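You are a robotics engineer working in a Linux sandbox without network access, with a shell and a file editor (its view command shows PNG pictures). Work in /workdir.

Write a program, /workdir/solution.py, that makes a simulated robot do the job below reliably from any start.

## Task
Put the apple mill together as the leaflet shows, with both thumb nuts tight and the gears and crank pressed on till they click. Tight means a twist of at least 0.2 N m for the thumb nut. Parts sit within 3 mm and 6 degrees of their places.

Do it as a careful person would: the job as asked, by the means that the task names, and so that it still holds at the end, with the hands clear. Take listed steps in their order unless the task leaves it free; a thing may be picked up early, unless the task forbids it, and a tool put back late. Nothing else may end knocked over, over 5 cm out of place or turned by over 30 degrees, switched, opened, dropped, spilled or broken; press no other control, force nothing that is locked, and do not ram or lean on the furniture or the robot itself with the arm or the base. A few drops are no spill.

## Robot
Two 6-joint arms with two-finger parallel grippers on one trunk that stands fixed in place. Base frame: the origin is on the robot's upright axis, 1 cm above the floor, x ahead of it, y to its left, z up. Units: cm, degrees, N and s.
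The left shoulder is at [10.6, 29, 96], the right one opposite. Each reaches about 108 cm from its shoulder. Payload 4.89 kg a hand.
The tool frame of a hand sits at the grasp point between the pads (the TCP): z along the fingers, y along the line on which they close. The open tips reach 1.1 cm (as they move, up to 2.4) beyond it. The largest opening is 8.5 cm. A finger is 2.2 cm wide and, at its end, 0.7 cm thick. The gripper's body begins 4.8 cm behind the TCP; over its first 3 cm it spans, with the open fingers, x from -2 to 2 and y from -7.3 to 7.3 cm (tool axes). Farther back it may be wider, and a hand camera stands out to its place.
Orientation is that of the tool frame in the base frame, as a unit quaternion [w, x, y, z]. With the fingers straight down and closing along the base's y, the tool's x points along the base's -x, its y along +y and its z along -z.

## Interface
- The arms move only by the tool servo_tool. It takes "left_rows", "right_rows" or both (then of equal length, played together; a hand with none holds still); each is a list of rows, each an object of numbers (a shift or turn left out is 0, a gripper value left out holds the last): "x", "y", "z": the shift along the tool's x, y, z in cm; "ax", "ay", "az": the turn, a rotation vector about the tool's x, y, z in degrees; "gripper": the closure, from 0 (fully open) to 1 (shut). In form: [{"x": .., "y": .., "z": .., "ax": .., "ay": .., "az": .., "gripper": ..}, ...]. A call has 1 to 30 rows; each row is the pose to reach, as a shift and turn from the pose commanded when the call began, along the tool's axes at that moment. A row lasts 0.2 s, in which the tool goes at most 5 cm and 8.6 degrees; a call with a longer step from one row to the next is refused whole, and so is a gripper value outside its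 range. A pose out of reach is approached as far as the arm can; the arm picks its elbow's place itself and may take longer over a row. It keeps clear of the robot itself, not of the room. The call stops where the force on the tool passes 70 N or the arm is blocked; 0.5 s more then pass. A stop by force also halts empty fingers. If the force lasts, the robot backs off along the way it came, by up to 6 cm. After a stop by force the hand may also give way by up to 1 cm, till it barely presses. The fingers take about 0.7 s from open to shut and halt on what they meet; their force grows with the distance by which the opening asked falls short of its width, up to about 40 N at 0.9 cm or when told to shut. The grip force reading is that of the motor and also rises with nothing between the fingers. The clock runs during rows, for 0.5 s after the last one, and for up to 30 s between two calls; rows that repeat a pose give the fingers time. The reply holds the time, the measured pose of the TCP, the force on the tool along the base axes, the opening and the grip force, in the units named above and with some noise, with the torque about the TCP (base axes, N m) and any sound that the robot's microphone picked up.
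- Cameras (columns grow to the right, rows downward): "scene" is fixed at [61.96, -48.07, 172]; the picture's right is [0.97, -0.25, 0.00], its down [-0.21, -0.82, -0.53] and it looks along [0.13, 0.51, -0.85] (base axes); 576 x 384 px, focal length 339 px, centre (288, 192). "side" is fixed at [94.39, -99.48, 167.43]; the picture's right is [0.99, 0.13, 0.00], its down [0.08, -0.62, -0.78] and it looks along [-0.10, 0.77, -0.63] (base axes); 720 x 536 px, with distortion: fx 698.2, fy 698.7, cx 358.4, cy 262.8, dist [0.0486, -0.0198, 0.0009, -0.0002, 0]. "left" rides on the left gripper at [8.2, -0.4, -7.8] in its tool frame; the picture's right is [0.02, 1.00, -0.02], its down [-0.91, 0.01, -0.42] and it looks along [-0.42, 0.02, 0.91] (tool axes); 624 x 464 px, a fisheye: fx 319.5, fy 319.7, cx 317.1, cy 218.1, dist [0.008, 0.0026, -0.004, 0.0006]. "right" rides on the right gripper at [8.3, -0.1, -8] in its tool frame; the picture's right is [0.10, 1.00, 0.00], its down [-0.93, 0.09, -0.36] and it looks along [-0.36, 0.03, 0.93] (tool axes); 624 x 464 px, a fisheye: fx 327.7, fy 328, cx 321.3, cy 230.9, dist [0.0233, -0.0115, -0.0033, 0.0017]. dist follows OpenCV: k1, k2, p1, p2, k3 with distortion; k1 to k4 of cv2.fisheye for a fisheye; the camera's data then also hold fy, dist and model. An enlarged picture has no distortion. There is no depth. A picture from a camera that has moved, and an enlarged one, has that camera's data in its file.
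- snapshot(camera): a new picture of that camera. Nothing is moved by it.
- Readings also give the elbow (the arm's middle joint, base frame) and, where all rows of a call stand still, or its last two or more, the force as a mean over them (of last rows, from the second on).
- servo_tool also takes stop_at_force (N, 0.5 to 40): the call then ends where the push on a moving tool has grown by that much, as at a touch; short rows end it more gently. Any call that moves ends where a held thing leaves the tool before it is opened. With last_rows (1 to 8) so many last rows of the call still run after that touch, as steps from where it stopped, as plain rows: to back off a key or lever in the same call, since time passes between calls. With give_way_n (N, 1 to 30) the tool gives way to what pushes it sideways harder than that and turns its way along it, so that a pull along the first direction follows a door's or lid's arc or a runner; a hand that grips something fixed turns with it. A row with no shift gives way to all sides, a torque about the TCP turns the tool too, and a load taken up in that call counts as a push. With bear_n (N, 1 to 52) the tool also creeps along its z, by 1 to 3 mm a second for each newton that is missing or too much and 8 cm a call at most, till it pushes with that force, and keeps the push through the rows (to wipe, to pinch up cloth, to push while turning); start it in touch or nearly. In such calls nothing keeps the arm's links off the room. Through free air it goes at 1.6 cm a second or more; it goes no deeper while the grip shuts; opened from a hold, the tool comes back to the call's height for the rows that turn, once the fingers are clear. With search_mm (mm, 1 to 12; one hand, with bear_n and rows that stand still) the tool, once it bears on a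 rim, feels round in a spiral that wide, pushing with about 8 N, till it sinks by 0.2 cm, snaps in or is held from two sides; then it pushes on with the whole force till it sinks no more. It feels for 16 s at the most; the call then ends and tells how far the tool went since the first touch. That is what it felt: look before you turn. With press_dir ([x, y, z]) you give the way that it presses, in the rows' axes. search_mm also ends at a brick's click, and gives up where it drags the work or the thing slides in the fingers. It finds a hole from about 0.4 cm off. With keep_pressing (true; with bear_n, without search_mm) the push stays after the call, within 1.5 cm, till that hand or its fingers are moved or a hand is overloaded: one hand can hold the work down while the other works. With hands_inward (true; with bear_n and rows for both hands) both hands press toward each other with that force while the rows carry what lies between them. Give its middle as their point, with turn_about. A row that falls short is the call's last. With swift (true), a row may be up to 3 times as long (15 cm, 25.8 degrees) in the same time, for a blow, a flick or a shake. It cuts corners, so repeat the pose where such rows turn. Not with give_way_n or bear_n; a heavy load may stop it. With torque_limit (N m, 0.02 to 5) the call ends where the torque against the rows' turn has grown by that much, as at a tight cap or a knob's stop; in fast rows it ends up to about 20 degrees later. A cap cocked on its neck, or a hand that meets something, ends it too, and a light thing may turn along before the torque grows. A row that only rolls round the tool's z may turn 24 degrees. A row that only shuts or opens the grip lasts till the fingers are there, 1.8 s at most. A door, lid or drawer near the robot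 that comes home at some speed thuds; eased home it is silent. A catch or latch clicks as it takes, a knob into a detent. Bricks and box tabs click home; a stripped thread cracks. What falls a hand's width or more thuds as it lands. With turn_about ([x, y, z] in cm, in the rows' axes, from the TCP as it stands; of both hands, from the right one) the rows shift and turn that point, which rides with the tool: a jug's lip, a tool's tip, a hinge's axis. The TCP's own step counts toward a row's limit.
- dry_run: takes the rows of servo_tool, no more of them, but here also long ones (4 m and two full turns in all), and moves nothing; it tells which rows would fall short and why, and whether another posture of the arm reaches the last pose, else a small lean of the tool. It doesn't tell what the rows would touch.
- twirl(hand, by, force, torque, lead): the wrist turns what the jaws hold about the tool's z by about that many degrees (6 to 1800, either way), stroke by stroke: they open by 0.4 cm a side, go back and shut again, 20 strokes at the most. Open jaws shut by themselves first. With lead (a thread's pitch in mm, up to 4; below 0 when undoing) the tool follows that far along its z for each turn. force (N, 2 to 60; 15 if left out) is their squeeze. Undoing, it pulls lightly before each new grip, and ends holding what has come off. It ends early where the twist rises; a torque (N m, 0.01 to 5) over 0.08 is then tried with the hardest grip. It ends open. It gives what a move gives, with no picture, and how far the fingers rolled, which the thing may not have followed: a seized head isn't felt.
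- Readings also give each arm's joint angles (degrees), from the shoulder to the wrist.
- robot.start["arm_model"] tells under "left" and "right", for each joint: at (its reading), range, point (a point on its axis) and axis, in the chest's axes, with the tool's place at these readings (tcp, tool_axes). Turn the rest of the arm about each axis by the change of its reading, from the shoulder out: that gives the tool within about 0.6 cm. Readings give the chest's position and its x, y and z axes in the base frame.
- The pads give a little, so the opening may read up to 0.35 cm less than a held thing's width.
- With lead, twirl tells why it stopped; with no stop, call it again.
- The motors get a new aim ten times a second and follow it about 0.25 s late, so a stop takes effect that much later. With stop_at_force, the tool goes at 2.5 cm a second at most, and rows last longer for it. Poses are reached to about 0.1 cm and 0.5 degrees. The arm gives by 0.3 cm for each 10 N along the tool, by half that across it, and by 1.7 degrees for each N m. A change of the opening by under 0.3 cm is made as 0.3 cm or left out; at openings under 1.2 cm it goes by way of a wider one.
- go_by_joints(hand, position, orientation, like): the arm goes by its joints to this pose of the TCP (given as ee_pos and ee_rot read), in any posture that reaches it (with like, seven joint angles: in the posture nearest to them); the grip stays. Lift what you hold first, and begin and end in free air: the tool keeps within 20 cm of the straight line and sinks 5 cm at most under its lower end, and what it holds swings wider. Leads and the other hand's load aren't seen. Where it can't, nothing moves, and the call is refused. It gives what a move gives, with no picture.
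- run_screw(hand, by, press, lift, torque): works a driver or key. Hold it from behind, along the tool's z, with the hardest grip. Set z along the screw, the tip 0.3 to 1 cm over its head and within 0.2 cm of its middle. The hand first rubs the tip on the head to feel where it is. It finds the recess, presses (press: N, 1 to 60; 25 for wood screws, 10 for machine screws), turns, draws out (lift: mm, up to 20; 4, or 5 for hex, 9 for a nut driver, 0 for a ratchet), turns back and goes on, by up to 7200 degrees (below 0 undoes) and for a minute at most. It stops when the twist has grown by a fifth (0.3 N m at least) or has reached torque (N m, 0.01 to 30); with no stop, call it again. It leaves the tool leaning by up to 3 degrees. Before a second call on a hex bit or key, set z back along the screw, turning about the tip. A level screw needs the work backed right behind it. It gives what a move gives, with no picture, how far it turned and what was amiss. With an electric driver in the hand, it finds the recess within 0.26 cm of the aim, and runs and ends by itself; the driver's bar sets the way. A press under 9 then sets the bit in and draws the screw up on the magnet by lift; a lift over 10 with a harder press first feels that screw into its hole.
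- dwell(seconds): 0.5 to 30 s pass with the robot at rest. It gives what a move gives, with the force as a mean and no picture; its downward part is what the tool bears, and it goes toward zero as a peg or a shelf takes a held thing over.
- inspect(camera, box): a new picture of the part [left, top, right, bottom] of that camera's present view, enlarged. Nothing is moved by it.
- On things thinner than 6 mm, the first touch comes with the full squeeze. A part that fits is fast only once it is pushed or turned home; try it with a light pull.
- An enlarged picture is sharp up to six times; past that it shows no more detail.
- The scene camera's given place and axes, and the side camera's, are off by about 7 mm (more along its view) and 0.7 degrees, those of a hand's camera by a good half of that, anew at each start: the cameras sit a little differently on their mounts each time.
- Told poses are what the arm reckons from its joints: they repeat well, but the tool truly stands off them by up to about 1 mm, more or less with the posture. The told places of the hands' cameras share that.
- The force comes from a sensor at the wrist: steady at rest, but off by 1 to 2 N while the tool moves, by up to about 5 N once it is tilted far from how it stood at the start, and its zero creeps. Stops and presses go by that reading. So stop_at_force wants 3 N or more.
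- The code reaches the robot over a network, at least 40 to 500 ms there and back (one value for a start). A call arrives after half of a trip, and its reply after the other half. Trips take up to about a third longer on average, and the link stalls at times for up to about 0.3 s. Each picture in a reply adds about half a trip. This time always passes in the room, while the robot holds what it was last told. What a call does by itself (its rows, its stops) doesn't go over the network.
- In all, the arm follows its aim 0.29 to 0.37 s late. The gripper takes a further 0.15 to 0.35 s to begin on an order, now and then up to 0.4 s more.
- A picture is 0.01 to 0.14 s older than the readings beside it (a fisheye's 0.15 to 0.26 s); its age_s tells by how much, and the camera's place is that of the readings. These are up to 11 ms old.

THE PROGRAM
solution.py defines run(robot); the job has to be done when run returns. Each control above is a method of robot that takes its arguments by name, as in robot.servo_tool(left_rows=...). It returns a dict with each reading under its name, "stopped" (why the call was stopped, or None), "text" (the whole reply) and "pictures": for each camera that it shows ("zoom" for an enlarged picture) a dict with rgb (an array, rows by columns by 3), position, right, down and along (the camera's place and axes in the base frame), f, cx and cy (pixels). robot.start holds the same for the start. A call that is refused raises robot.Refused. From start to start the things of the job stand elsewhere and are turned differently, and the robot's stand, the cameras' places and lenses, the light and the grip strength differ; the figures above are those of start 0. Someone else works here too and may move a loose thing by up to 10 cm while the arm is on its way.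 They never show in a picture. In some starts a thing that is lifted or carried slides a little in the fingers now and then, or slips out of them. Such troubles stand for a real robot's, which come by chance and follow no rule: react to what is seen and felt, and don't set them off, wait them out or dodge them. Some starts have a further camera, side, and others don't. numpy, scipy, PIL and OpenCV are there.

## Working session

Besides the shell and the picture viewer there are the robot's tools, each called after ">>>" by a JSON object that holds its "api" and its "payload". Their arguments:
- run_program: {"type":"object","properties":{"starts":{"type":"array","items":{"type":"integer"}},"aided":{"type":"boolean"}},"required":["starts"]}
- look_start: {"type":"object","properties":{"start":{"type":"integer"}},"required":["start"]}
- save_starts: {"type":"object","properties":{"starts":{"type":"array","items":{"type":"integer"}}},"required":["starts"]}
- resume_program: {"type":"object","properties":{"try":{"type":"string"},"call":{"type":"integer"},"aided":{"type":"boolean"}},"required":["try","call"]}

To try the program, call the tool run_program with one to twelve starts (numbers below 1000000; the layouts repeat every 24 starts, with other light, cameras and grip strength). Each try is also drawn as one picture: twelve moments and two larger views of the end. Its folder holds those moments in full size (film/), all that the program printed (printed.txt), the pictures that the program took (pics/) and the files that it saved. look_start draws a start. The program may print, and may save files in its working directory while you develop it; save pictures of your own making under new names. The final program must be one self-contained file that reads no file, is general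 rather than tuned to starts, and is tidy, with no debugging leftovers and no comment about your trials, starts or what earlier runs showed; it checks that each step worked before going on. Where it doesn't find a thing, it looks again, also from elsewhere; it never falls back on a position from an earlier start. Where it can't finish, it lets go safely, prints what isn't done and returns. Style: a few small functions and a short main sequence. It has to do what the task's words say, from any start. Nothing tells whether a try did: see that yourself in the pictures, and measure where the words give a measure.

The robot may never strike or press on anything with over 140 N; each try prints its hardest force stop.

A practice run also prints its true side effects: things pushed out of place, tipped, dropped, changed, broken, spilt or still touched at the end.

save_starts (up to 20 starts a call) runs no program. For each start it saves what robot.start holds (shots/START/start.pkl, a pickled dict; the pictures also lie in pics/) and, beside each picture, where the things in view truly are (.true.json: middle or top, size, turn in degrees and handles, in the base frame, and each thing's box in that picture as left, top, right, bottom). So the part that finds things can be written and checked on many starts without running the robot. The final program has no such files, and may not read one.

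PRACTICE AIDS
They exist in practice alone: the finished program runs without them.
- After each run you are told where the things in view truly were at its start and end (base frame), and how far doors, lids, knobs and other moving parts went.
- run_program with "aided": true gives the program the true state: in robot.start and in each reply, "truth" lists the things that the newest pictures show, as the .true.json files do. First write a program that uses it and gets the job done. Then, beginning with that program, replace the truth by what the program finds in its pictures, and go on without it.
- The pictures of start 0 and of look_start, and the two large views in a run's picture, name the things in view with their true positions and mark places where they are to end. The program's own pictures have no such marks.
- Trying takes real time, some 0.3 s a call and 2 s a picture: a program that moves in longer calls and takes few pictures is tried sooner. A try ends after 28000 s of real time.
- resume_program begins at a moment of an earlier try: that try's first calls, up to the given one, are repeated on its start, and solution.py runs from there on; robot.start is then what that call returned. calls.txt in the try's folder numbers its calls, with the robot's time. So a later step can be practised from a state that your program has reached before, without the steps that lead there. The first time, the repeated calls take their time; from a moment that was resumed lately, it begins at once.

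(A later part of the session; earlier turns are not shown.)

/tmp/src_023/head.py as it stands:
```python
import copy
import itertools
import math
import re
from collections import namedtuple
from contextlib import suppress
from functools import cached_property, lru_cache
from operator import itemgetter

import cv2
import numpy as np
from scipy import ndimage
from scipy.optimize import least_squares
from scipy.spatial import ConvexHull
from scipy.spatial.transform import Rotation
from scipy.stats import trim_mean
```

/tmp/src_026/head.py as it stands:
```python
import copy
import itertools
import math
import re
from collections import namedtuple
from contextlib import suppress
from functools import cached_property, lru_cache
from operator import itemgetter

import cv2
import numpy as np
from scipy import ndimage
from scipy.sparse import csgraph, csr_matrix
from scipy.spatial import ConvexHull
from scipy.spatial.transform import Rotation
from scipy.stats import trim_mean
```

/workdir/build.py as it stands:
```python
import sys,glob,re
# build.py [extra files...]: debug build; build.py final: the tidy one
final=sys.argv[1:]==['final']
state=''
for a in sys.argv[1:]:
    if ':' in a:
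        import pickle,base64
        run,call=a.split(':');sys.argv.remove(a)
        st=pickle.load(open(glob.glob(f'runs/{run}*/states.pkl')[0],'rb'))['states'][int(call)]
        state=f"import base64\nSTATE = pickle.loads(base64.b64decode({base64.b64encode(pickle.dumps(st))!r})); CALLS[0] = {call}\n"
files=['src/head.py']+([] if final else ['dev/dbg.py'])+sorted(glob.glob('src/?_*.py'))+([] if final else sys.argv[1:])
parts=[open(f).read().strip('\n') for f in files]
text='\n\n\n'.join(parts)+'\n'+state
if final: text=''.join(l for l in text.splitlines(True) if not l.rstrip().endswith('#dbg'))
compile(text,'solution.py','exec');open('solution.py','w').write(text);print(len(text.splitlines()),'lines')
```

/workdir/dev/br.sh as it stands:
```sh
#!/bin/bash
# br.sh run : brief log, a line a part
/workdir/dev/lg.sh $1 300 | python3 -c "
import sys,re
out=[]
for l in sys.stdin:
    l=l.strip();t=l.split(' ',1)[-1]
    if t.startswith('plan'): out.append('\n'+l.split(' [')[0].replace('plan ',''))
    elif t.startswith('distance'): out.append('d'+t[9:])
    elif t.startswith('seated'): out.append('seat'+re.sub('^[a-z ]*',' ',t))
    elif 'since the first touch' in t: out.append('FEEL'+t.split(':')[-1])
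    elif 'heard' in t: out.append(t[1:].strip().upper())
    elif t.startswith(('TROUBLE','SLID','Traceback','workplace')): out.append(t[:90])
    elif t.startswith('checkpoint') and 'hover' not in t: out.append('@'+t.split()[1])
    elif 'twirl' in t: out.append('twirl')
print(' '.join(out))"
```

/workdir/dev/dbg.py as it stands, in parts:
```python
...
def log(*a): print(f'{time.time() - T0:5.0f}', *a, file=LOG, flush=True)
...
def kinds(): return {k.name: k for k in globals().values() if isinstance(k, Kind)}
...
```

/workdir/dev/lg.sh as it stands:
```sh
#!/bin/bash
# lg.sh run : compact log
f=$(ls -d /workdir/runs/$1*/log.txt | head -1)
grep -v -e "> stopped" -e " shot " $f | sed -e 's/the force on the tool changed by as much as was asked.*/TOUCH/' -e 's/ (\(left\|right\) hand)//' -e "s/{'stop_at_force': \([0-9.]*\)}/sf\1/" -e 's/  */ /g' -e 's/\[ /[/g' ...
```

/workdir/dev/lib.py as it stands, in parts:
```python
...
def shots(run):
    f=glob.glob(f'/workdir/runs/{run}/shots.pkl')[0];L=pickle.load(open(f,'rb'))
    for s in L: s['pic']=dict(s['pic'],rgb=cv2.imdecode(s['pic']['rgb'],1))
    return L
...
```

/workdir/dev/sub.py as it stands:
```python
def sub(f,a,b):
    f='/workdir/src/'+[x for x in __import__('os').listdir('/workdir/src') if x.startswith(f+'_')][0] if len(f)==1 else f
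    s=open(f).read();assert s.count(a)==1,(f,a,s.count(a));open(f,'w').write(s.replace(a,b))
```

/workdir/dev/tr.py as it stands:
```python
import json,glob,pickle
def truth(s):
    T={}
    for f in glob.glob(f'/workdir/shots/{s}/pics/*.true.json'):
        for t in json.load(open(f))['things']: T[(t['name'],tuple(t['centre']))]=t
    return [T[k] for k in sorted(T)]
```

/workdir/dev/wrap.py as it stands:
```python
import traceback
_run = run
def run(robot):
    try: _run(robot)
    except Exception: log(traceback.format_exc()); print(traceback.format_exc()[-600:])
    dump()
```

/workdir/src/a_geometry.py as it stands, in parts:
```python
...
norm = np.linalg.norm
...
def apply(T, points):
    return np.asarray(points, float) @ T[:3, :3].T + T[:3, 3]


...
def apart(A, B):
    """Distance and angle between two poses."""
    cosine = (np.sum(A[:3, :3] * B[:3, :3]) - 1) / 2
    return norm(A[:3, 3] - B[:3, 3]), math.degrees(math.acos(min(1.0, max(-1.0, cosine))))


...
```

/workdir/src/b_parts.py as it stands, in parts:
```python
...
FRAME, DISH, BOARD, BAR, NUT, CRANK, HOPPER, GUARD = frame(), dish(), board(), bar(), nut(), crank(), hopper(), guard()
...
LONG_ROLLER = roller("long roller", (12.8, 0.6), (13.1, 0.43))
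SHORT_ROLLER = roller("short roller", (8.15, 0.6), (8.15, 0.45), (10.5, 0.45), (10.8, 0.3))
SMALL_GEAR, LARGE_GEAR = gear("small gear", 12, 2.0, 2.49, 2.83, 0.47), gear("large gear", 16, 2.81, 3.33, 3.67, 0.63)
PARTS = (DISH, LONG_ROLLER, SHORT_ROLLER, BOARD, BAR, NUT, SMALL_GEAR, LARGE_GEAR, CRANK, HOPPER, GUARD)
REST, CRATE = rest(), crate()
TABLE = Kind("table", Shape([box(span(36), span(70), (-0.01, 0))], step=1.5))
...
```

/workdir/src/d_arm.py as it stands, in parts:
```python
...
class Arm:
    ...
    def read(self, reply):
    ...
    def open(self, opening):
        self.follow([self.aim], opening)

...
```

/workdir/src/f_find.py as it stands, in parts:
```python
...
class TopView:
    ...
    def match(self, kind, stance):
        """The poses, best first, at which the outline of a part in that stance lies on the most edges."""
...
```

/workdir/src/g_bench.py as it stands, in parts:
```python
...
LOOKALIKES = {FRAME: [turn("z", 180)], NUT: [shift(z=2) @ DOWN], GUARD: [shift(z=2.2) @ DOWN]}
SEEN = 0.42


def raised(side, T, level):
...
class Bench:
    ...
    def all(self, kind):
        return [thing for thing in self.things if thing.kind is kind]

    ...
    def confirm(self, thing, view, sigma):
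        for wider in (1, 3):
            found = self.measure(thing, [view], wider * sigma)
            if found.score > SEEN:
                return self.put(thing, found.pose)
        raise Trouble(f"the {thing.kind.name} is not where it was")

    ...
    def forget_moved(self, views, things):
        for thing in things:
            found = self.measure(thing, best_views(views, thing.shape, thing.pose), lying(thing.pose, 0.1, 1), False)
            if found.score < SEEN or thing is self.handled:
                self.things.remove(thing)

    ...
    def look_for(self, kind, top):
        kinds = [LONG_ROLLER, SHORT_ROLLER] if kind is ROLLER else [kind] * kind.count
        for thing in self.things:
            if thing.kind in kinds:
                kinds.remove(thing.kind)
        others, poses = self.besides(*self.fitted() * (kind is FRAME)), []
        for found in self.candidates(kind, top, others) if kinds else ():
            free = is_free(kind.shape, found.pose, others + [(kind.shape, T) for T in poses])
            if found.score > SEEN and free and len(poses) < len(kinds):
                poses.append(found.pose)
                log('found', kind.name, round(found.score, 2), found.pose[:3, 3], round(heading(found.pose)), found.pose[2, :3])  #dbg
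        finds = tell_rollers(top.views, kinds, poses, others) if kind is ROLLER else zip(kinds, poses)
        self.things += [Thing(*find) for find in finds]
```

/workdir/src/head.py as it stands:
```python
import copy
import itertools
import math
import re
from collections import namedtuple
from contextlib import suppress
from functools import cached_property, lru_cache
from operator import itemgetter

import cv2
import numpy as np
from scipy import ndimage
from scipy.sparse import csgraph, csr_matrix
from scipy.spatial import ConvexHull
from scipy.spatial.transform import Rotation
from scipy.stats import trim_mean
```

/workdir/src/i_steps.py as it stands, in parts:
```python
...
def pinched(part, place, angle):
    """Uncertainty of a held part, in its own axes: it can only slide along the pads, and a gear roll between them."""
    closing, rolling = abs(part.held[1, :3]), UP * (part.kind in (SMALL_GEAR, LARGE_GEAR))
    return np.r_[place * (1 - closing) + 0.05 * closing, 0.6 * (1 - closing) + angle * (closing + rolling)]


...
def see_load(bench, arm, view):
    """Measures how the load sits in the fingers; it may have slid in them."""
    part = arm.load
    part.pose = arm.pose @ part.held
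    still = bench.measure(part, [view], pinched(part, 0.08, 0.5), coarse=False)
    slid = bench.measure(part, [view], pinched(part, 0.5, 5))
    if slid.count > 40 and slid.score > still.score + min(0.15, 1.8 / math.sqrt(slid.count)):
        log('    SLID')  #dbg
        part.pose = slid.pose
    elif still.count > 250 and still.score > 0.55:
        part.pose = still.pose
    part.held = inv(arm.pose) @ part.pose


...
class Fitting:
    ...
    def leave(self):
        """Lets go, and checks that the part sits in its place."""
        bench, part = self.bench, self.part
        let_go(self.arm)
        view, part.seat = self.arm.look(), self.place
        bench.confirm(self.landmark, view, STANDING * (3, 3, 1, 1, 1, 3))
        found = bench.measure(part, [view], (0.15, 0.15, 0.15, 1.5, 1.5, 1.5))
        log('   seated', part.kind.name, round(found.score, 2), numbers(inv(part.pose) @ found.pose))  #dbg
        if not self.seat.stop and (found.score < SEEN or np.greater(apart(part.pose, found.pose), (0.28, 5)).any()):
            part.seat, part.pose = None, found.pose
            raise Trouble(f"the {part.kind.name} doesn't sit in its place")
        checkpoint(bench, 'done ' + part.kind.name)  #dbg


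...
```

View /tmp/m.png

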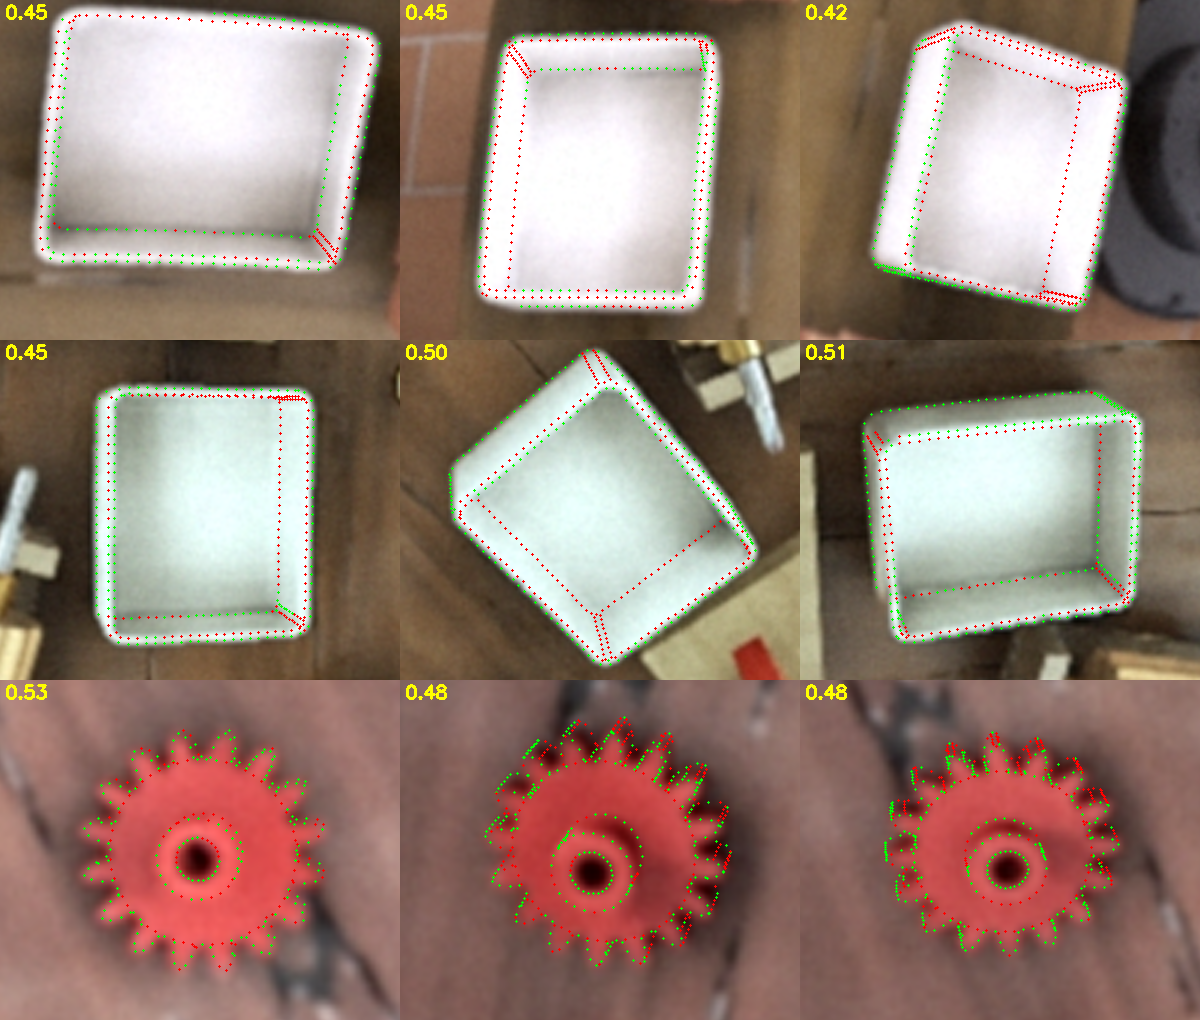

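```bash
cd /workdir && python3 - <<'EOF'
exec(open('dev/sub.py').read())
sub('g','''SEEN = 0.42

''','''

def is_seen(kind, found):
    """Whether a fit is good enough; many edges of the dish and the gears show only faintly."""
    return found.score > (0.34 if kind in (DISH, SMALL_GEAR, LARGE_GEAR) else 0.41)

''')
sub('g','''            if found.score > SEEN:
                return self.put''','''            if is_seen(thing.kind, found):
                return self.put''')
sub('g','if found.score < SEEN or thing is self.handled','if not is_seen(thing.kind, found) or thing is self.handled')
sub('g','if found.score > SEEN and free','if is_seen(kind, found) and free')
sub('i','if found.score > SEEN:','if is_seen(SMALL_GEAR, found):')
sub('i','''        if not self.seat.stop and (found.score < SEEN or np.greater(apart(part.pose, found.pose), (0.28, 5)).any()):
''','''        sits = is_seen(part.kind, found) and np.less(apart(part.pose, found.pose), (0.28, 5)).all()
        if not (sits or self.seat.stop):
''')
EOF
grep -n SEEN src/*; python3 build.py dev/wrap.py
```

```text
1954 lines
```

>>> {"api": "run_program", "payload": {"starts": [1,3,7], "aided": true}}

```text
start 1: the program ran to its end; ended at 1354 s after 458 calls; force stops 0; side effects: none; picture: runs/029_start1/film.png
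truly, at the start (base frame, cm): mill frame middle [93.2, -19.0, 81.0], turned -14.0 degrees; pulp dish middle [73.7, 4.2, 76.1], turned -108.0 degrees; long roller middle [88.2, -42.6, 77.8], turned -105.0 degrees; short roller middle [91.7, -34.2, 77.8], turned -105.0 degrees; scraper board middle [81.7, 16.7, 78.2], turned -112.0 degrees; bearing bar middle [77.8, -56.5, 74.5], turned -29.0 degrees; scraper board middle [78.7, 23.0, 78.2], turned -94.0 degrees; bearing bar middle [80.0, -70.1, 74.5], turned -146.0 degrees; hopper middle [101.4, 11.3, 78.1], turned 11.0 degrees; finger guard middle [95.4, 35.2, 75.0], turned 54.0 degrees; large gear middle [62.7, -56.7, 75.3], turned 27.0 degrees; small gear middle [104.4, -3.5, 75.3], turned 62.0 degrees; crank middle [67.8, -13.4, 75.1], turned -17.0 degrees; thumb nut middle [59.4, -37.8, 74.9], turned 129.0 degrees; thumb nut middle [84.1, 0.0, 74.9], turned 69.0 degrees; roller rest middle [91.0, -38.8, 76.0], turned -105.0 degrees
truly, at the end (base frame, cm): mill frame middle [74.0, -13.6, 81.0], turned -17.0 degrees; pulp dish middle [74.3, -12.4, 77.5], turned 163.0 degrees; long roller middle [76.6, -14.8, 85.3], turned -17.0 degrees; short roller middle [71.4, -12.0, 85.3], turned -17.0 degrees; scraper board middle [68.0, -10.5, 86.2], turned -17.0 degrees; bearing bar middle [76.4, -5.6, 86.6], turned -17.0 degrees; scraper board middle [80.6, -14.4, 86.2], turned 163.0 degrees; bearing bar middle [72.3, -19.2, 86.6], turned 163.0 degrees; hopper middle [74.4, -12.5, 92.6], turned -17.0 degrees; finger guard middle [74.3, -12.5, 96.7], turned -17.0 degrees; large gear middle [74.3, -22.4, 85.3], turned 163.0 degrees; small gear middle [68.7, -20.6, 85.3], turned 163.0 degrees; crank middle [73.0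, -26.5, 82.3], turned -17.0 degrees; thumb nut middle [76.4, -5.6, 88.2], turned 35.0 degrees; thumb nut middle [72.2, -19.2, 88.2], turned 55.0 degrees
The mill is put together.

start 3: the program ran to its end; ended at 1051 s after 330 calls; force stops 0; side effects: none; picture: runs/029_start3/film.png
truly, at the start (base frame, cm): mill frame middle [72.5, 26.3, 80.3], turned -170.0 degrees; pulp dish middle [78.3, 46.9, 75.4], turned 82.0 degrees; long roller middle [85.0, 1.3, 77.1], turned -67.0 degrees; short roller middle [82.5, 10.0, 77.1], turned -67.0 degrees; scraper board middle [52.9, 46.8, 77.5], turned -61.0 degrees; bearing bar middle [80.7, -7.3, 73.7], turned 11.0 degrees; scraper board middle [60.4, 56.5, 77.5], turned -89.0 degrees; bearing bar middle [85.3, -13.2, 73.7], turned 17.0 degrees; hopper middle [75.7, 65.7, 77.4], turned 174.0 degrees; finger guard middle [57.8, 75.5, 74.2], turned 121.0 degrees; large gear middle [78.8, -25.5, 74.5], turned -175.0 degrees; small gear middle [64.4, 4.7, 74.5], turned 107.0 degrees; crank middle [66.3, -18.0, 74.3], turned 144.0 degrees; thumb nut middle [56.0, 23.1, 74.1], turned 127.0 degrees; thumb nut middle [60.5, -11.7, 74.1], turned 161.0 degrees; roller rest middle [84.8, 6.0, 75.2], turned -67.0 degrees
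truly, at the end (base frame, cm): mill frame middle [72.8, 25.3, 80.3], turned -169.0 degrees; pulp dish middle [73.1, 24.0, 76.8], turned -169.0 degrees; long roller middle [69.9, 25.1, 84.6], turned -169.0 degrees; short roller middle [75.8, 25.1, 84.6], turned -169.0 degrees; scraper board middle [66.6, 22.8, 85.5], turned -169.0 degrees; bearing bar middle [71.8, 31.0, 85.9], turned 11.0 degrees; scraper board middle [79.6, 25.4, 85.5], turned -169.0 degrees; bearing bar middle [74.4, 17.1, 85.9], turned 11.0 degrees; hopper middle [73.2, 24.2, 91.9], turned -169.0 degrees; finger guard middle [73.3, 24.2, 95.9], turned 11.0 degrees; large gear middle [68.4, 32.8, 84.6], turned 11.0 degrees; small gear middle [74.0, 34.0, 84.6], turned -169.0 degrees; crank middle [67.6, 37.1, 81.6], turned -169.0 degrees; thumb nut middle [74.5, 17.1, 87.5], turned -179.0 degrees
The mill is put together.

start 7: the program ran to its end; ended at 2025 s after 685 calls; force stops 0; side effects: none; picture: runs/029_start7/film.png
truly, at the start (base frame, cm): mill frame middle [89.4, -26.5, 82.0], turned -94.0 degrees; pulp dish middle [98.8, -7.2, 77.1], turned 69.0 degrees; long roller middle [91.4, -57.0, 78.9], turned -74.0 degrees; short roller middle [90.0, -48.0, 78.9], turned -74.0 degrees; scraper board middle [82.5, 3.3, 79.2], turned -88.0 degrees; bearing bar middle [82.2, -63.7, 75.5], turned 166.0 degrees; scraper board middle [85.5, 14.5, 79.2], turned -102.0 degrees; bearing bar middle [85.0, -76.7, 75.5], turned -15.0 degrees; hopper middle [108.3, 13.8, 79.1], turned -20.0 degrees; finger guard middle [75.3, 14.6, 76.0], turned 77.0 degrees; large gear middle [73.0, -51.9, 76.3], turned 54.0 degrees; small gear middle [68.8, -39.1, 76.3], turned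 -22.0 degrees; crank middle [61.6, -52.5, 76.1], turned -83.0 degrees; thumb nut middle [66.2, -66.0, 75.9], turned -172.0 degrees; thumb nut middle [70.9, -22.8, 75.9], turned 41.0 degrees; roller rest middle [91.8, -52.3, 77.0], turned -74.0 degrees
truly, at the end (base frame, cm): mill frame middle [79.3, -18.4, 82.0], turned -14.0 degrees; pulp dish middle [79.7, -17.3, 78.5], turned -14.0 degrees; long roller middle [82.1, -19.5, 86.4], turned -14.0 degrees; short roller middle [76.7, -17.1, 86.4], turned -14.0 degrees; scraper board middle [86.1, -18.8, 87.2], turned -14.0 degrees; bearing bar middle [81.3, -10.4, 87.7], turned 166.0 degrees; scraper board middle [73.2, -15.7, 87.3], turned 166.0 degrees; bearing bar middle [78.0, -24.1, 87.7], turned -14.0 degrees; hopper middle [79.5, -17.3, 93.7], turned -14.0 degrees; finger guard middle [79.5, -17.3, 97.7], turned -14.0 degrees; large gear middle [80.2, -27.2, 86.4], turned 166.0 degrees; small gear middle [74.5, -25.9, 86.4], turned 166.0 degrees; crank middle [79.1, -31.4, 83.4], turned -14.0 degrees; thumb nut middle [81.3, -10.3, 89.3], turned 110.0 degrees; thumb nut middle [77.9, -24.1, 89.3], turned 18.0 degrees
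Mishap: the long roller slipped out of the fingers.
Mishap: the short roller doesn't go into its place.
Mishap: the scraper board slipped out of the fingers.
Mishap: the thumb nut slipped out of the fingers.
Mishap: the crank slipped out of the fingers.
The mill is put together.
```

```bash
cd /workdir; for s in 1 3 7; do dev/br.sh 029_start$s; done
```

```text
@34 
150 crank left .0 direct 
192 hopper right 3.3 direct 
230 pulp dish right .0 direct 
262 scraper board left .0 direct 
290 scraper board left 2.5 direct 
313 thumb nut right .1 direct 
345 frame right .5 direct 
380 small gear right 6.1 direct SLID 
411 frame right .0 direct 
442 pulp dish right .0 direct d.0 d-.0 seat .61 [.01 -.03 -.03 -.22 -.03 -.1] @177 
477 long roller right .0 direct d.03 d.04 seat .55 [.02 .06 -.1 .88 0 -.69] @192 
503 short roller right 3.3 direct d.07 d.07 seat .58 [.05 .04 -.02 .04 -.05 -.14] @207 
531 scraper board left 1.2 direct SLID d.03 d.02 seat .77 [-.08 .02 -.02 .03 .73 .01] @225 
569 scraper board left 6.2 direct d.05 d.05 seat .81 [.01 -.01 .03 .01 -.06 -.22] @240 
599 bearing bar right 2.4 direct d.06 d.06 seat .79 [.02 . .04 -.01 -.12 .19] @257 
636 bearing bar right 2.4 direct d.65 FEEL [-.13, -.08, .01] d.11 seat .81 [-.05 -.06 .05 .09 -.38 -.18] @274 
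681 thumb nut right .6 direct d.76 d.78 d.74 twirl twirl twirl seat .71 [.07 -.02 0 .18 .18 -.02] @297 
945 thumb nut right .6 direct d.95 SLID d.68 d.6 twirl twirl twirl seat .71 [.06 -.06 . .44 .21 .02] @320 
1188 small gear right 5.5 direct SLID d.27 d.25 HEARD: SNAP seat .64 [-.04 .03 .07 .45 -.15 -.18] @344 
1264 large gear right 6.0 direct d3.2 FEEL [.13, -.01, .21] d.14 HEARD: SNAP seat .48 [-.01 -.09 -.05 -.16 -.69 -1.77] @374 
1403 crank left 21.9 stopover 
1437 crank right 5.8 direct d1.6 FEEL [-.14, .08, .07] d.05 HEARD: SNAP seat .62 [.05 -.03 -.03 .27 -.56 -2.2] @422 
1573 hopper right 2.0 direct d.08 d.07 seat .73 [-.01 -.01 -.01 .42 -.05 -.25] @438 
1612 finger guard left .3 direct d1.21 FEEL [-.13, -.01, -.34] d.09 seat .86 [-.07 -.02 .04 .08 .22 .01] @456
@34 
135 pulp dish left .0 direct d.05 d.01 seat .62 [.04 .05 -.03 .23 -.4 .34] @49 
178 short roller left .3 direct d.0 d.02 seat .56 [.01 .09 -.04 .85 .05 -.32] @64 
207 long roller left 3.4 direct d.0 d-.01 seat .69 [-.03 .03 0 .44 -.02 .1] @79 
234 scraper board left 1.1 direct d.04 d.04 seat .61 [-.08 .01 -.03 . .62 .22] @94 
264 scraper board left 1.2 direct d.06 d.07 seat .75 [-.16 .02 0 -.05 1.05 -.11] @109 
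296 bearing bar left 3.2 direct d-.0 d-.01 seat .82 [.03 -.03 .05 .04 .29 .32] @124 
329 bearing bar right 2.7 direct d.03 d.0 seat .79 [.03 .01 .02 -.07 .29 -.28] @140 
365 thumb nut left .6 direct d.79 d.8 d.74 twirl twirl twirl seat .66 [.03 -.04 .01 .4 .13 -.01] @165 
645 thumb nut left .6 direct d.74 d.72 d.69 twirl twirl twirl seat .7 [.04 -.01 -.04 .07 .14 .] @188 
913 small gear left 5.5 direct d.08 d.04 HEARD: SNAP seat .46 [.03 .01 .02 -.26 -.09 -.24] @214 
992 large gear left 6.1 direct d.0 d-.04 HEARD: SNAP seat .48 [.02 .06 .08 .13 .45 -.19] @245 
1093 crank right 17.4 stopover 
1122 crank left 5.8 direct d.24 d.21 HEARD: SNAP seat .77 [-.03 .07 .11 -.5 -.07 .46] @295 
1228 hopper left .6 direct d.01 d-.07 seat .79 [.08 .03 -.04 -.14 -.09 -.02] @312 
1269 finger guard left .0 direct d1.24 FEEL [.08, .03, -1.19] d.05 seat .9 [.09 .02 .09 -.1 .23 .04] @329
@34 
136 thumb nut right .0 direct 
183 frame right .0 direct 
217 pulp dish right 3.6 direct d.03 d.04 seat .42 [-.06 .13 .05 -.24 -.23 -.56] @80 
253 long roller right .1 direct TROUBLE the long roller slipped out of the fingers @120 
336 long roller right .2 direct d-.03 d.02 seat .51 [0 .04 .02 .27 .01 .4] @136 
373 short roller right 3.3 direct d.23 FEEL [-.28, -.03, -.01] d.25 FEEL [.01, -.32, -.01] d.24 d.2 d.21 d.19 d.21 d.2 d.18 d.2 d.19 d.18 d.23 TROUBLE the short roller doesn't go into its place @239 
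660 short roller right 5.8 direct d.03 d.06 seat .65 [.07 .02 .01 -.88 -.05 -.07] @256 
700 scraper board left 1.8 direct TROUBLE the scraper board slipped out of the fingers @295 
786 scraper board left 1.8 direct d.02 d-.02 seat .77 [. .02 -.01 -.1 .25 -.03] @310 
822 scraper board right 1.3 direct d-.07 d-.03 seat .66 [.15 -.01 .01 .07 -.91 -.05] @330 
868 bearing bar right 2.4 direct d-.0 d-.0 seat .8 [.01 .01 .04 . -.19 .06] @345 
908 bearing bar right 2.4 direct d.1 d.1 seat .78 [-.01 -.02 .07 .02 -.3 -.11] @360 
948 thumb nut right .6 direct d.69 d.7 d.66 twirl twirl twirl seat .69 [.01 -.07 -.01 -.03 .21 -.02] @383 
1209 thumb nut right .6 direct TROUBLE the thumb nut slipped out of the fingers @421 
1291 thumb nut right 1.5 direct 
1326 thumb nut right .6 direct d.85 d.86 d.82 twirl twirl twirl seat .71 [. -.01 -.03 .01 -.04 0] @459 
1602 small gear right 5.5 direct SLID d.19 d.23 HEARD: SNAP seat .59 [-.04 .01 .14 .37 -.23 -.35] @499 
1741 large gear right 6.0 direct d.19 d.19 HEARD: SNAP seat .5 [-.05 .08 .05 -.53 .39 -1.28] @532 
1861 crank right 23.5 stopover 
1907 crank right 9.0 direct TROUBLE the crank slipped out of the fingers @589 
2007 crank left 25.7 stopover 
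2044 crank right 6.1 direct d1.75 FEEL [.15, .28, .13] d.05 HEARD: SNAP seat .58 [.11 -.01 -.03 .06 -.4 -1.05] @646 
2242 hopper left 2.0 direct d.68 d.06 d.05 seat .67 [.02 -.01 .04 .15 -.12 .18] @665 
2289 finger guard left 2.0 direct d1.19 FEEL [-.17, -.06, -1.14] d.03 seat .88 [.07 -.01 .06 -.08 .06 -.08] @683
```

View /workdir/runs/029_start7/film.png

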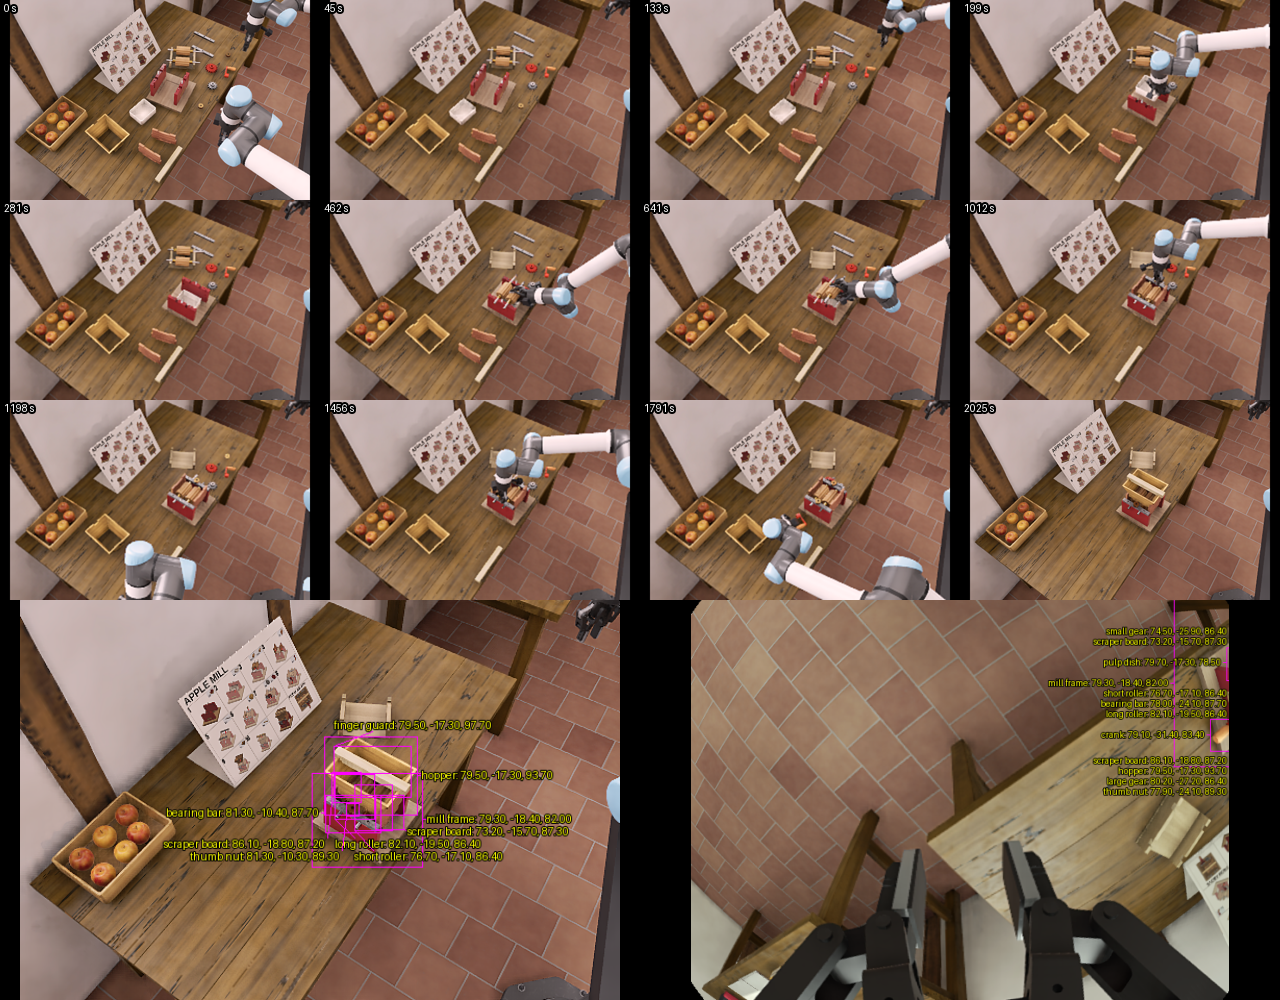

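```bash
cd /workdir && dev/lg.sh 029_start7 170 | awk '/plan short roller/{c++} c==1' | head -48; cat dev/tv.py; python3 dev/tv.py 029_start7 "short roller" | head -30
```

```text
 373 plan short roller right 3.3 direct [75.09 -20.51 86.34] tool z [. . -1.] [.78 -.17 -.61]
 376 #137 r 14 at [90.45 -47.75 88.75] err [.02 .03 -.01 -.07 -.34 -.19] F [.3 1.8 .3] M [-.28 .06 -.01] w 6.89 
 377 fit short roller .54 248 [.05 .07 -.01 .01 0 -.15]
 378 #139 r 3 at [90.5 -47.77 84.81] err [.04 .04 -.08 -.02 .14 .22] F [.2 1.2 .7] M [-.19 .04 -.01] w 6.89 
 380 #140 r 12 sf6 at [90.5 -47.81 79.73] err [.05 .01 . -.02 .14 .22] F [.2 .4 .6] M [-.08 .03 .0] w 6.89 
 382 #141 r 1 at [90.5 -47.81 79.75] err [.04 .01 -.02 -.02 .14 .2] F [.1 1.2 .6] M [-.08 -.12 .03] w 5.21 
 385 #142 r 7 sf16 at [90.57 -47.8 82.67] err [-.03 0 .06 -.02 .14 .2] F [.2 1. -4.7] M [-.17 .04 -.03] w 5.21 
 390 #143 r 21 at [74.41 -20.41 92.33] err [-.01 .03 .06 -.14 .02 .32] F [-.8 .7 -4.6] M [-.09 -.13 -.1] w 5.21 
 392 fit short roller .38 195 [0 -.04 -.09 .29 0 -.23]
 392 fit short roller .48 193 [-.03 -.05 -.23 .97 0 .01]
 392 fit frame .7 442 [0 .03 .02 .04 .01 .11]
 395 #145 r 9 sf6 at [74.36 -20.37 88.68] err [-.03 .04 -.01 -.13 .13 .36] F [-.2 .4 -4.] M [-.04 -.02 -.09] w 5.21 
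 396 fit short roller .47 195 [-.02 -.02 -.13 .28 -.01 -.11]
 396 fit short roller .52 192 [-.03 -.03 -.22 1.23 0 -.02]
 396 fit frame .67 297 [-.01 -.02 -.04 .01 .07 .]
 396 hover off [.02 .05 .02 -.09 -.04 -.4]
 396 checkpoint 146 hover short roller
 400 #147 r 12 sf6 at [74.33 -20.39 87.09] err [-.02 -.38 -.37 .35 .16 .1] F [-.1 .7 -3.8] M [-.12 -.09 -.12] w 5.21 stopped in row 12: TOUCH
 400 distance .23
 431 #148 r 3 {'bear_n': 8, 'search_mm': 3, 'press_dir': [-.0016868867582084208, .7970988894757584, .6038464331347656]} at [74.06 -20.43 87.08] err F [3.9 -2.3 1.8] M [.0
 431 > the right tool went since the first touch: [-.28, -.03, -.01]
 433 #149 r 2 at [74.06 -20.43 87.08] err [. . . 0 0 0] F [3.9 -2.1 1.8] M [.0 -.25 -.07] w 5.21 
 434 fit short roller .49 179 [-.03 .03 -.17 .27 -.01 -.01]
 434 fit short roller .47 182 [-.03 .32 -.21 .34 0 -.02]
 434 fit frame .64 280 [-.05 -.13 -.01 . .04 .12]
 434 distance .25
 443 #151 r 30 sf10 at [73.99 -20.36 91.22] err [-.06 .34 .14 -.22 .24 .24] F [-.6 .9 -6.] M [-.14 -.27 -.16] w 5.21 
 445 #152 r 6 sf10 at [74.16 -20.36 92.17] err [-.1 .08 .16 -.22 .24 .24] F [-.5 1. -5.6] M [-.14 -.22 -.16] w 5.21 
 446 fit short roller .42 195 [-.02 -.03 -.13 .23 -.01 -.15]
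 446 fit short roller .48 194 [-.03 -.04 -.22 .62 . -.04]
 446 fit frame .69 349 [-.09 .05 .04 -.04 -.06 -.37]
 449 #154 r 9 sf6 at [74.27 -20.38 88.51] err [-.08 .13 .13 -.44 .16 .27] F [-.7 1.2 -4.5] M [-.14 -.11 -.17] w 5.21 
 450 fit short roller .44 195 [-.01 -.03 -.09 .3 0 -.18]
 451 fit short roller .51 193 [-.04 -.01 -.22 1.32 . -.01]
 451 fit frame .67 294 [. 0 -.03 .03 .07 .04]
 451 hover off [-.11 .1 -.09 -.2 .35 -.38]
 452 #156 r 2 sf6 at [74.27 -20.37 88.52] err [-.1 .12 .09 -.37 .2 .27] F [-.8 1.4 -4.7] M [-.16 -.14 -.18] w 5.21 
 453 fit short roller .46 195 [-.02 -.03 -.12 .23 0 -.11]
 453 fit short roller .51 192 [-.03 -.01 -.22 1.33 0 -.03]
 453 fit frame .68 295 [. 0 -.01 . .01 .01]
 453 hover off [-.11 .1 -.08 -.2 .33 -.38]
 455 #158 r 2 sf6 at [74.27 -20.37 88.52] err [-.1 .12 .08 -.36 .21 .28] F [-.6 1.4 -4.7] M [-.16 -.12 -.18] w 5.21 
 456 fit short roller .45 195 [-.02 -.03 -.1 .23 0 -.17]
 456 fit short roller .52 193 [-.04 -.02 -.22 1.29 0 -.01]
 456 fit frame .67 295 [0 0 -.01 -.01 .01 -.03]
 456 hover off [-.1 .1 -.08 -.18 .32 -.37]
 456 checkpoint 159 hover short roller
 460 #160 r 12 sf6 at [74.22 -20.35 87.09] err [-.1 -.39 -.37 -.2 .19 .11] F [-.9 1. -4.3] M [-.12 -.13 -.1] w 5.21 stopped in row 11: TOUCH
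# tv.py run name [from to]: for the shots with a fit of that thing: truth in the tool frame, and the fits' errors against the truth
exec(open('/workdir/dev/lib.py').read())
d=glob.glob(f'/workdir/runs/{sys.argv[1]}*')[0];L=pickle.load(open(d+'/shots.pkl','rb'));FT=pickle.load(open(d+'/states.pkl','rb'))['fits'];K=kinds();name=sys.argv[2]
lo,hi=map(int,sys.argv[3:5]) if len(sys.argv)>3 else (0,1e9)
for n,s in enumerate(L):
    fs=[f for f in FT if f['shot']==n and name in f['name']]
    ts=[t for t in s['truth'] or [] if name in t['name']]
    if not fs or not ts or not lo<=s['call']<=hi: continue
    sh=K[fs[0]['name']].shape;t=min(ts,key=lambda t:norm(t['centre']-apply(fs[0]['pose'],sh.middle)))
    r=lambda v:str(np.round(v,2).tolist()).replace(',','')
    print(n,'#%d'%s['call'],'true',r(t['centre']),t['yaw'],t.get('tilt',''),'in tool',r(apply(inv(s['pose']),t['centre'])),'exp',r(apply(fs[0]['expected'],sh.middle)-t['centre']),*[f"| {f['score']:.2f} {r(apply(f['pose'],sh.middle)-t['centre'])}" for f in fs])
42 #120 true [90.0 -48.0 78.9] -74.0 90 in tool [-15.54 -81.92 5.9] exp [-0.08 0.07 -0.04] | 0.55 [-0.14 0.03 0.03]
48 #138 true [90.0 -48.0 78.9] -74.0 90 in tool [0.58 -0.11 9.86] exp [-0.08 0.07 -0.04] | 0.54 [-0.0 0.05 -0.04]
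49 #144 true [75.2 -21.2 91.6] -13.0 90 in tool [0.61 0.02 1.21] exp [-0.21 0.14 0.21] | 0.38 [-0.15 0.08 0.15] | 0.48 [-0.06 0.06 0.04]
50 #146 true [75.2 -21.1 88.0] -13.0 90 in tool [0.54 -0.03 1.17] exp [-0.22 0.07 0.15] | 0.47 [-0.14 0.03 0.05] | 0.52 [-0.07 0.0 -0.02]
51 #150 true [74.9 -21.2 86.4] -12.0 90 in tool [0.6 -0.03 1.2] exp [-0.24 0.13 0.16] | 0.49 [-0.11 0.14 0.03] | 0.47 [-0.02 0.42 0.01]
52 #153 true [75.0 -21.1 91.5] -12.0 90 in tool [0.55 -0.06 1.18] exp [-0.25 0.09 0.12] | 0.42 [-0.16 0.04 0.02] | 0.48 [-0.1 0.01 -0.04]
53 #155 true [75.1 -21.1 87.8] -13.0 90 in tool [0.54 -0.01 1.21] exp [-0.25 0.07 0.18] | 0.44 [-0.19 0.03 0.11] | 0.51 [-0.09 0.03 0.01]
54 #157 true [75.1 -21.1 87.8] -13.0 90 in tool [0.54 -0.01 1.21] exp [-0.25 0.07 0.18] | 0.46 [-0.17 0.03 0.09] | 0.51 [-0.09 0.03 0.01]
55 #159 true [75.1 -21.1 87.8] -13.0 90 in tool [0.54 -0.01 1.21] exp [-0.25 0.07 0.18] | 0.45 [-0.19 0.03 0.1] | 0.52 [-0.09 0.03 0.01]
56 #163 true [75.0 -21.4 86.4] -13.0 90 in tool [0.53 -0.01 1.16] exp [-0.21 0.06 0.15] | 0.52 [-0.11 0.03 0.04] | 0.54 [-0.08 -0.0 0.01]
57 #166 true [75.0 -21.6 91.5] -12.0 90 in tool [0.63 -0.04 1.13] exp [-0.18 0.15 0.11] | 0.45 [-0.09 0.1 0.0] | 0.48 [-0.04 0.08 -0.04]
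58 #168 true [75.1 -21.6 87.9] -12.0 90 in tool [0.62 -0.03 1.15] exp [-0.19 0.14 0.13] | 0.48 [-0.12 0.1 0.05] | 0.53 [-0.06 0.1 -0.01]
59 #170 true [75.1 -21.6 87.9] -12.0 90 in tool [0.62 -0.02 1.15] exp [-0.18 0.14 0.14] | 0.47 [-0.13 0.1 0.06] | 0.52 [-0.06 0.09 -0.0]
60 #172 true [75.1 -21.6 87.9] -12.0 90 in tool [0.62 -0.02 1.15] exp [-0.18 0.14 0.14] | 0.46 [-0.12 0.1 0.06] | 0.52 [-0.06 0.1 -0.0]
61 #198 true [75.1 -21.4 86.4] -13.0 90 in tool [0.54 -0.01 1.15] exp [-0.2 0.06 0.14] | 0.50 [-0.09 0.07 0.02] | 0.54 [-0.07 -0.0 -0.0]
62 #203 true [84.7 -6.1 80.3] 87.0 90 in tool [0.61 0.0 1.11] exp [-0.09 0.03 0.21] | 0.42 [-0.06 -0.01 0.07] | 0.48 [-0.06 -0.04 -0.02]
63 #208 true [84.7 -6.4 77.5] 87.0 90 in tool [0.68 0.34 10.26] exp [-0.13 0.37 0.04] | 0.52 [0.0 -0.01 0.04]
77 #239 true [84.7 -6.4 77.5] 87.0 90 in tool [-12.14 -36.56 24.77] exp [0.0 -0.01 0.04] | 0.64 [-0.08 0.04 0.01]
78 #243 true [84.7 -6.4 77.5] 87.0 90 in tool [-0.68 -0.05 9.91] exp [-0.1 0.04 0.01] | 0.56 [-0.04 0.01 -0.01]
79 #249 true [75.2 -21.5 91.7] -13.0 90 in tool [-0.55 -0.0 0.92] exp [-0.02 -0.01 0.02] | 0.48 [-0.0 -0.03 0.04] | 0.48 [-0.03 -0.04 0.06]
80 #251 true [75.2 -21.6 88.1] -13.0 90 in tool [-0.58 0.05 0.94] exp [-0.05 0.02 -0.02] | 0.52 [-0.06 0.01 0.02] | 0.54 [-0.07 -0.01 0.03]
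81 #253 true [75.2 -21.5 86.4] -13.0 90 in tool [-0.51 0.06 0.93] exp [-0.07 -0.04 -0.03] | 0.52 [-0.07 -0.04 0.01] | 0.51 [-0.01 0.29 0.03]
82 #256 true [75.2 -21.5 86.4] -13.0 90 in tool [-0.53 0.06 9.9] exp [-0.04 -0.07 -0.09] | 0.65 [-0.0 -0.05 -0.02]
```

```bash
cd /workdir && cat > dev/inhand.py <<'EOF'
exec(open('/workdir/dev/lib.py').read())
import collections
K=kinds();R=collections.defaultdict(list)
for d in sorted(sum((glob.glob(f'/workdir/runs/{a}*') for a in sys.argv[1:]),[])):
    L=pickle.load(open(d+'/shots.pkl','rb'));FT=pickle.load(open(d+'/states.pkl','rb'))['fits']
    cnt=[int(m[1]) for l in open(d+'/log.txt') for m in [re.match(r'\s*\d+\s+fit [a-z ]+ [\d.]+ (\d+)',l)] if m]
    for i,(a,b) in enumerate(zip(FT,FT[1:])):
        s=L[a['shot']]
        if a['shot']!=b['shot'] or a['name']!=b['name'] or not np.allclose(a['expected'],b['expected']): continue
        sh=K[a['name']].shape;m=lambda T:apply(T,sh.middle)
        if norm(m(a['expected'])-s['pose'][:3,3])>7.5 or a['name']=='frame': continue
        ts=[t for t in s['truth'] or [] if a['name'] in t['name']]
        if not ts or cnt[i+1]<=40: continue
        c=np.array(min(ts,key=lambda t:norm(t['centre']-m(a['expected'])))['centre'])
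        if norm(c-m(a['expected']))>2: continue
        R[a['name']].append((norm(m(a['expected'])-c),norm(m(a['pose'])-c),norm(m(b['pose'])-c),(b['score']-a['score'])/min(.15,1.8/math.sqrt(cnt[i+1])),cnt[i],a['score']))
for k,v in R.items():
    v=np.array(v);print(f'{k:14}',len(v),'n',int(np.median(v[:,4])),'rms exp/still/slid',np.sqrt((v[:,:3]**2).mean(0)),*[f'| {lo}-{hi}: {w.sum()} {np.sqrt((v[w,:3]**2).mean(0))}' for lo,hi in((.25,.5),(.5,1),(1,9)) for w in [(v[:,3]>lo)&(v[:,3]<=hi)] if w.any()])
EOF
python3 dev/inhand.py 023 024 025 026 029
```

```text
small gear     41 n 225 rms exp/still/slid [0.12 0.11 0.23] | 0.25-0.5: 2 [0.13 0.09 0.07] | 0.5-1: 2 [0.16 0.16 0.87] | 1-9: 3 [0.11 0.1  0.08]
pulp dish      34 n 146 rms exp/still/slid [0.11 0.11 0.23] | 0.25-0.5: 7 [0.11 0.1  0.34] | 0.5-1: 4 [0.12 0.12 0.28]
short roller   50 n 195 rms exp/still/slid [0.16 0.12 0.15] | 0.25-0.5: 9 [0.23 0.14 0.11] | 0.5-1: 4 [0.31 0.21 0.1 ]
long roller    30 n 184 rms exp/still/slid [0.13 0.15 0.15] | 0.25-0.5: 4 [0.08 0.11 0.13] | 0.5-1: 2 [0.1  0.13 0.17] | 1-9: 2 [0.34 0.23 0.07]
scraper board  74 n 75 rms exp/still/slid [0.12 0.12 0.2 ] | 0.25-0.5: 14 [0.1  0.11 0.22] | 0.5-1: 6 [0.16 0.15 0.42] | 1-9: 2 [0.38 0.35 0.11]
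bearing bar    64 n 98 rms exp/still/slid [0.12 0.11 0.13] | 0.25-0.5: 2 [0.35 0.2  0.15] | 1-9: 1 [0.32 0.23 0.09]
thumb nut      99 n 101 rms exp/still/slid [0.17 0.17 0.27] | 0.25-0.5: 33 [0.09 0.1  0.25] | 0.5-1: 25 [0.19 0.18 0.25] | 1-9: 5 [0.25 0.26 0.3 ]
large gear     40 n 306 rms exp/still/slid [0.16 0.14 0.16] | 0.25-0.5: 4 [0.3  0.22 0.21] | 0.5-1: 1 [0.28 0.21 0.17]
crank          45 n 187 rms exp/still/slid [0.14 0.14 0.15] | 0.25-0.5: 3 [0.08 0.09 0.19] | 0.5-1: 6 [0.15 0.18 0.15]
hopper         22 n 394 rms exp/still/slid [0.19 0.13 0.12]
finger guard   24 n 80 rms exp/still/slid [0.1  0.11 0.14] | 0.25-0.5: 4 [0.06 0.1  0.1 ] | 1-9: 2 [0.17 0.18 0.18]
```

```bash
cd /workdir && python3 - <<'EOF'
exec(open('dev/sub.py').read())
sub('i','''    if slid.count > 40 and slid.score > still.score + min(0.15, 1.8 / math.sqrt(slid.count)):
''','''    doubt = 0.9 if part.kind in ROLLERS else 1.8
    if slid.count > 40 and slid.score > still.score + min(0.15, doubt / math.sqrt(slid.count)):
''')
sub('b','''PARTS = (DISH, LONG_ROLLER, SHORT_ROLLER, BOARD, BAR, NUT, SMALL_GEAR, LARGE_GEAR, CRANK, HOPPER, GUARD)
''','''ROLLERS, GEARS = (LONG_ROLLER, SHORT_ROLLER), (SMALL_GEAR, LARGE_GEAR)
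PARTS = (DISH, *ROLLERS, BOARD, BAR, NUT, *GEARS, CRANK, HOPPER, GUARD)
''')
sub('g','[LONG_ROLLER, SHORT_ROLLER] if','list(ROLLERS) if')
sub('g','(DISH, SMALL_GEAR, LARGE_GEAR)','(DISH, *GEARS)')
sub('i','(part.kind in (SMALL_GEAR, LARGE_GEAR))','(part.kind in GEARS)')
EOF
python3 -c "
import cv2;im=cv2.imread('/workdir/dev/leaflet.png');print(im.shape);k=1100/im.shape[1];cv2.imwrite('/tmp/m.png',cv2.resize(im,None,fx=k,fy=k,interpolation=cv2.INTER_AREA))"; grep -A3 twirl runs/029_start3/log.txt | cut -c1-420 | head -14
```

```text
(624, 1248, 3)
  505   #160 l twirl 0 {'hand': 'left', 'by': 1800, 'torque': 0.35, 'lead': 1.25} at [71.45 32.03 89.94] err  F [ 0.3 -0.4  0.3] M [0.04 0.03 0.02] w 4.21 
  505        > fingers rolled: 950.0
  505        > strokes: 6
  593   #161 l twirl 0 {'hand': 'left', 'by': 1800, 'torque': 0.35, 'lead': 1.25} at [71.45 32.05 89.68] err  F [ 0.3  0.3 -0.2] M [-0.04 0.05 0.0] w 4.21 
  593        > fingers rolled: 900.0
  593        > strokes: 6
  641   #162 l twirl 0 {'hand': 'left', 'by': 1800, 'torque': 0.35, 'lead': 1.25} at [71.45 32.06 89.61] err  F [0.2 0.1 0.2] M [0.0 0.02 0.0] w 4.21 the twist at the wrist rose to the torque asked for
  641        > fingers rolled: 200.0
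  641        > strokes: 4
  641        > stopped: the twist at the wrist rose to the torque asked for
--
  783   #183 l twirl 0 {'hand': 'left', 'by': 1800, 'torque': 0.35, 'lead': 1.25} at [74.01 18.09 89.92] err  F [ 0.6  0.1 -0.4] M [-0.02 0.08 0.01] w 4.21 
  783        > fingers rolled: 970.0
  783        > strokes: 6
```

View /tmp/m.png

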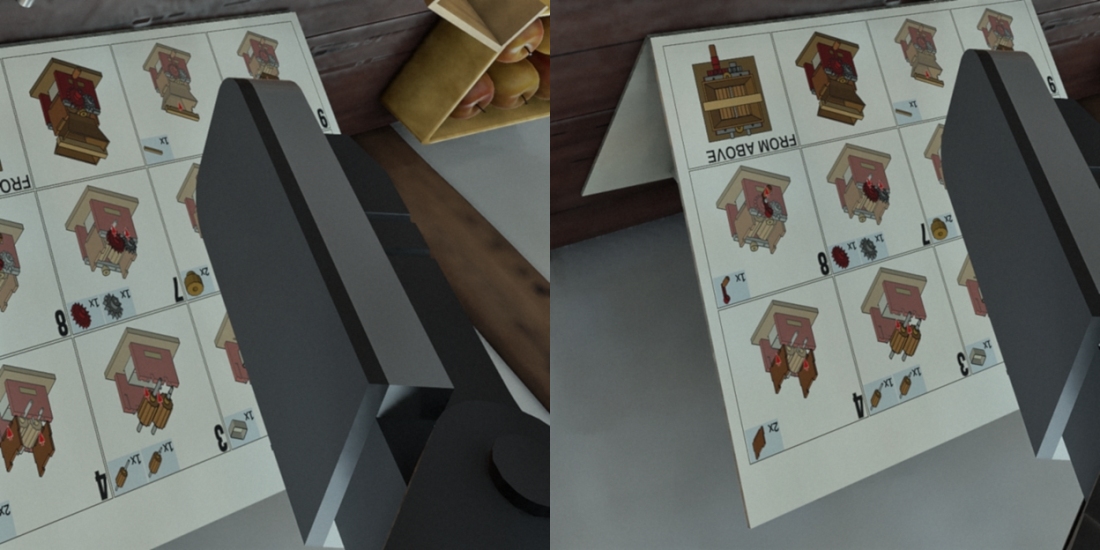

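```bash
cd /workdir && python3 build.py dev/wrap.py
```

```text
1956 lines
```

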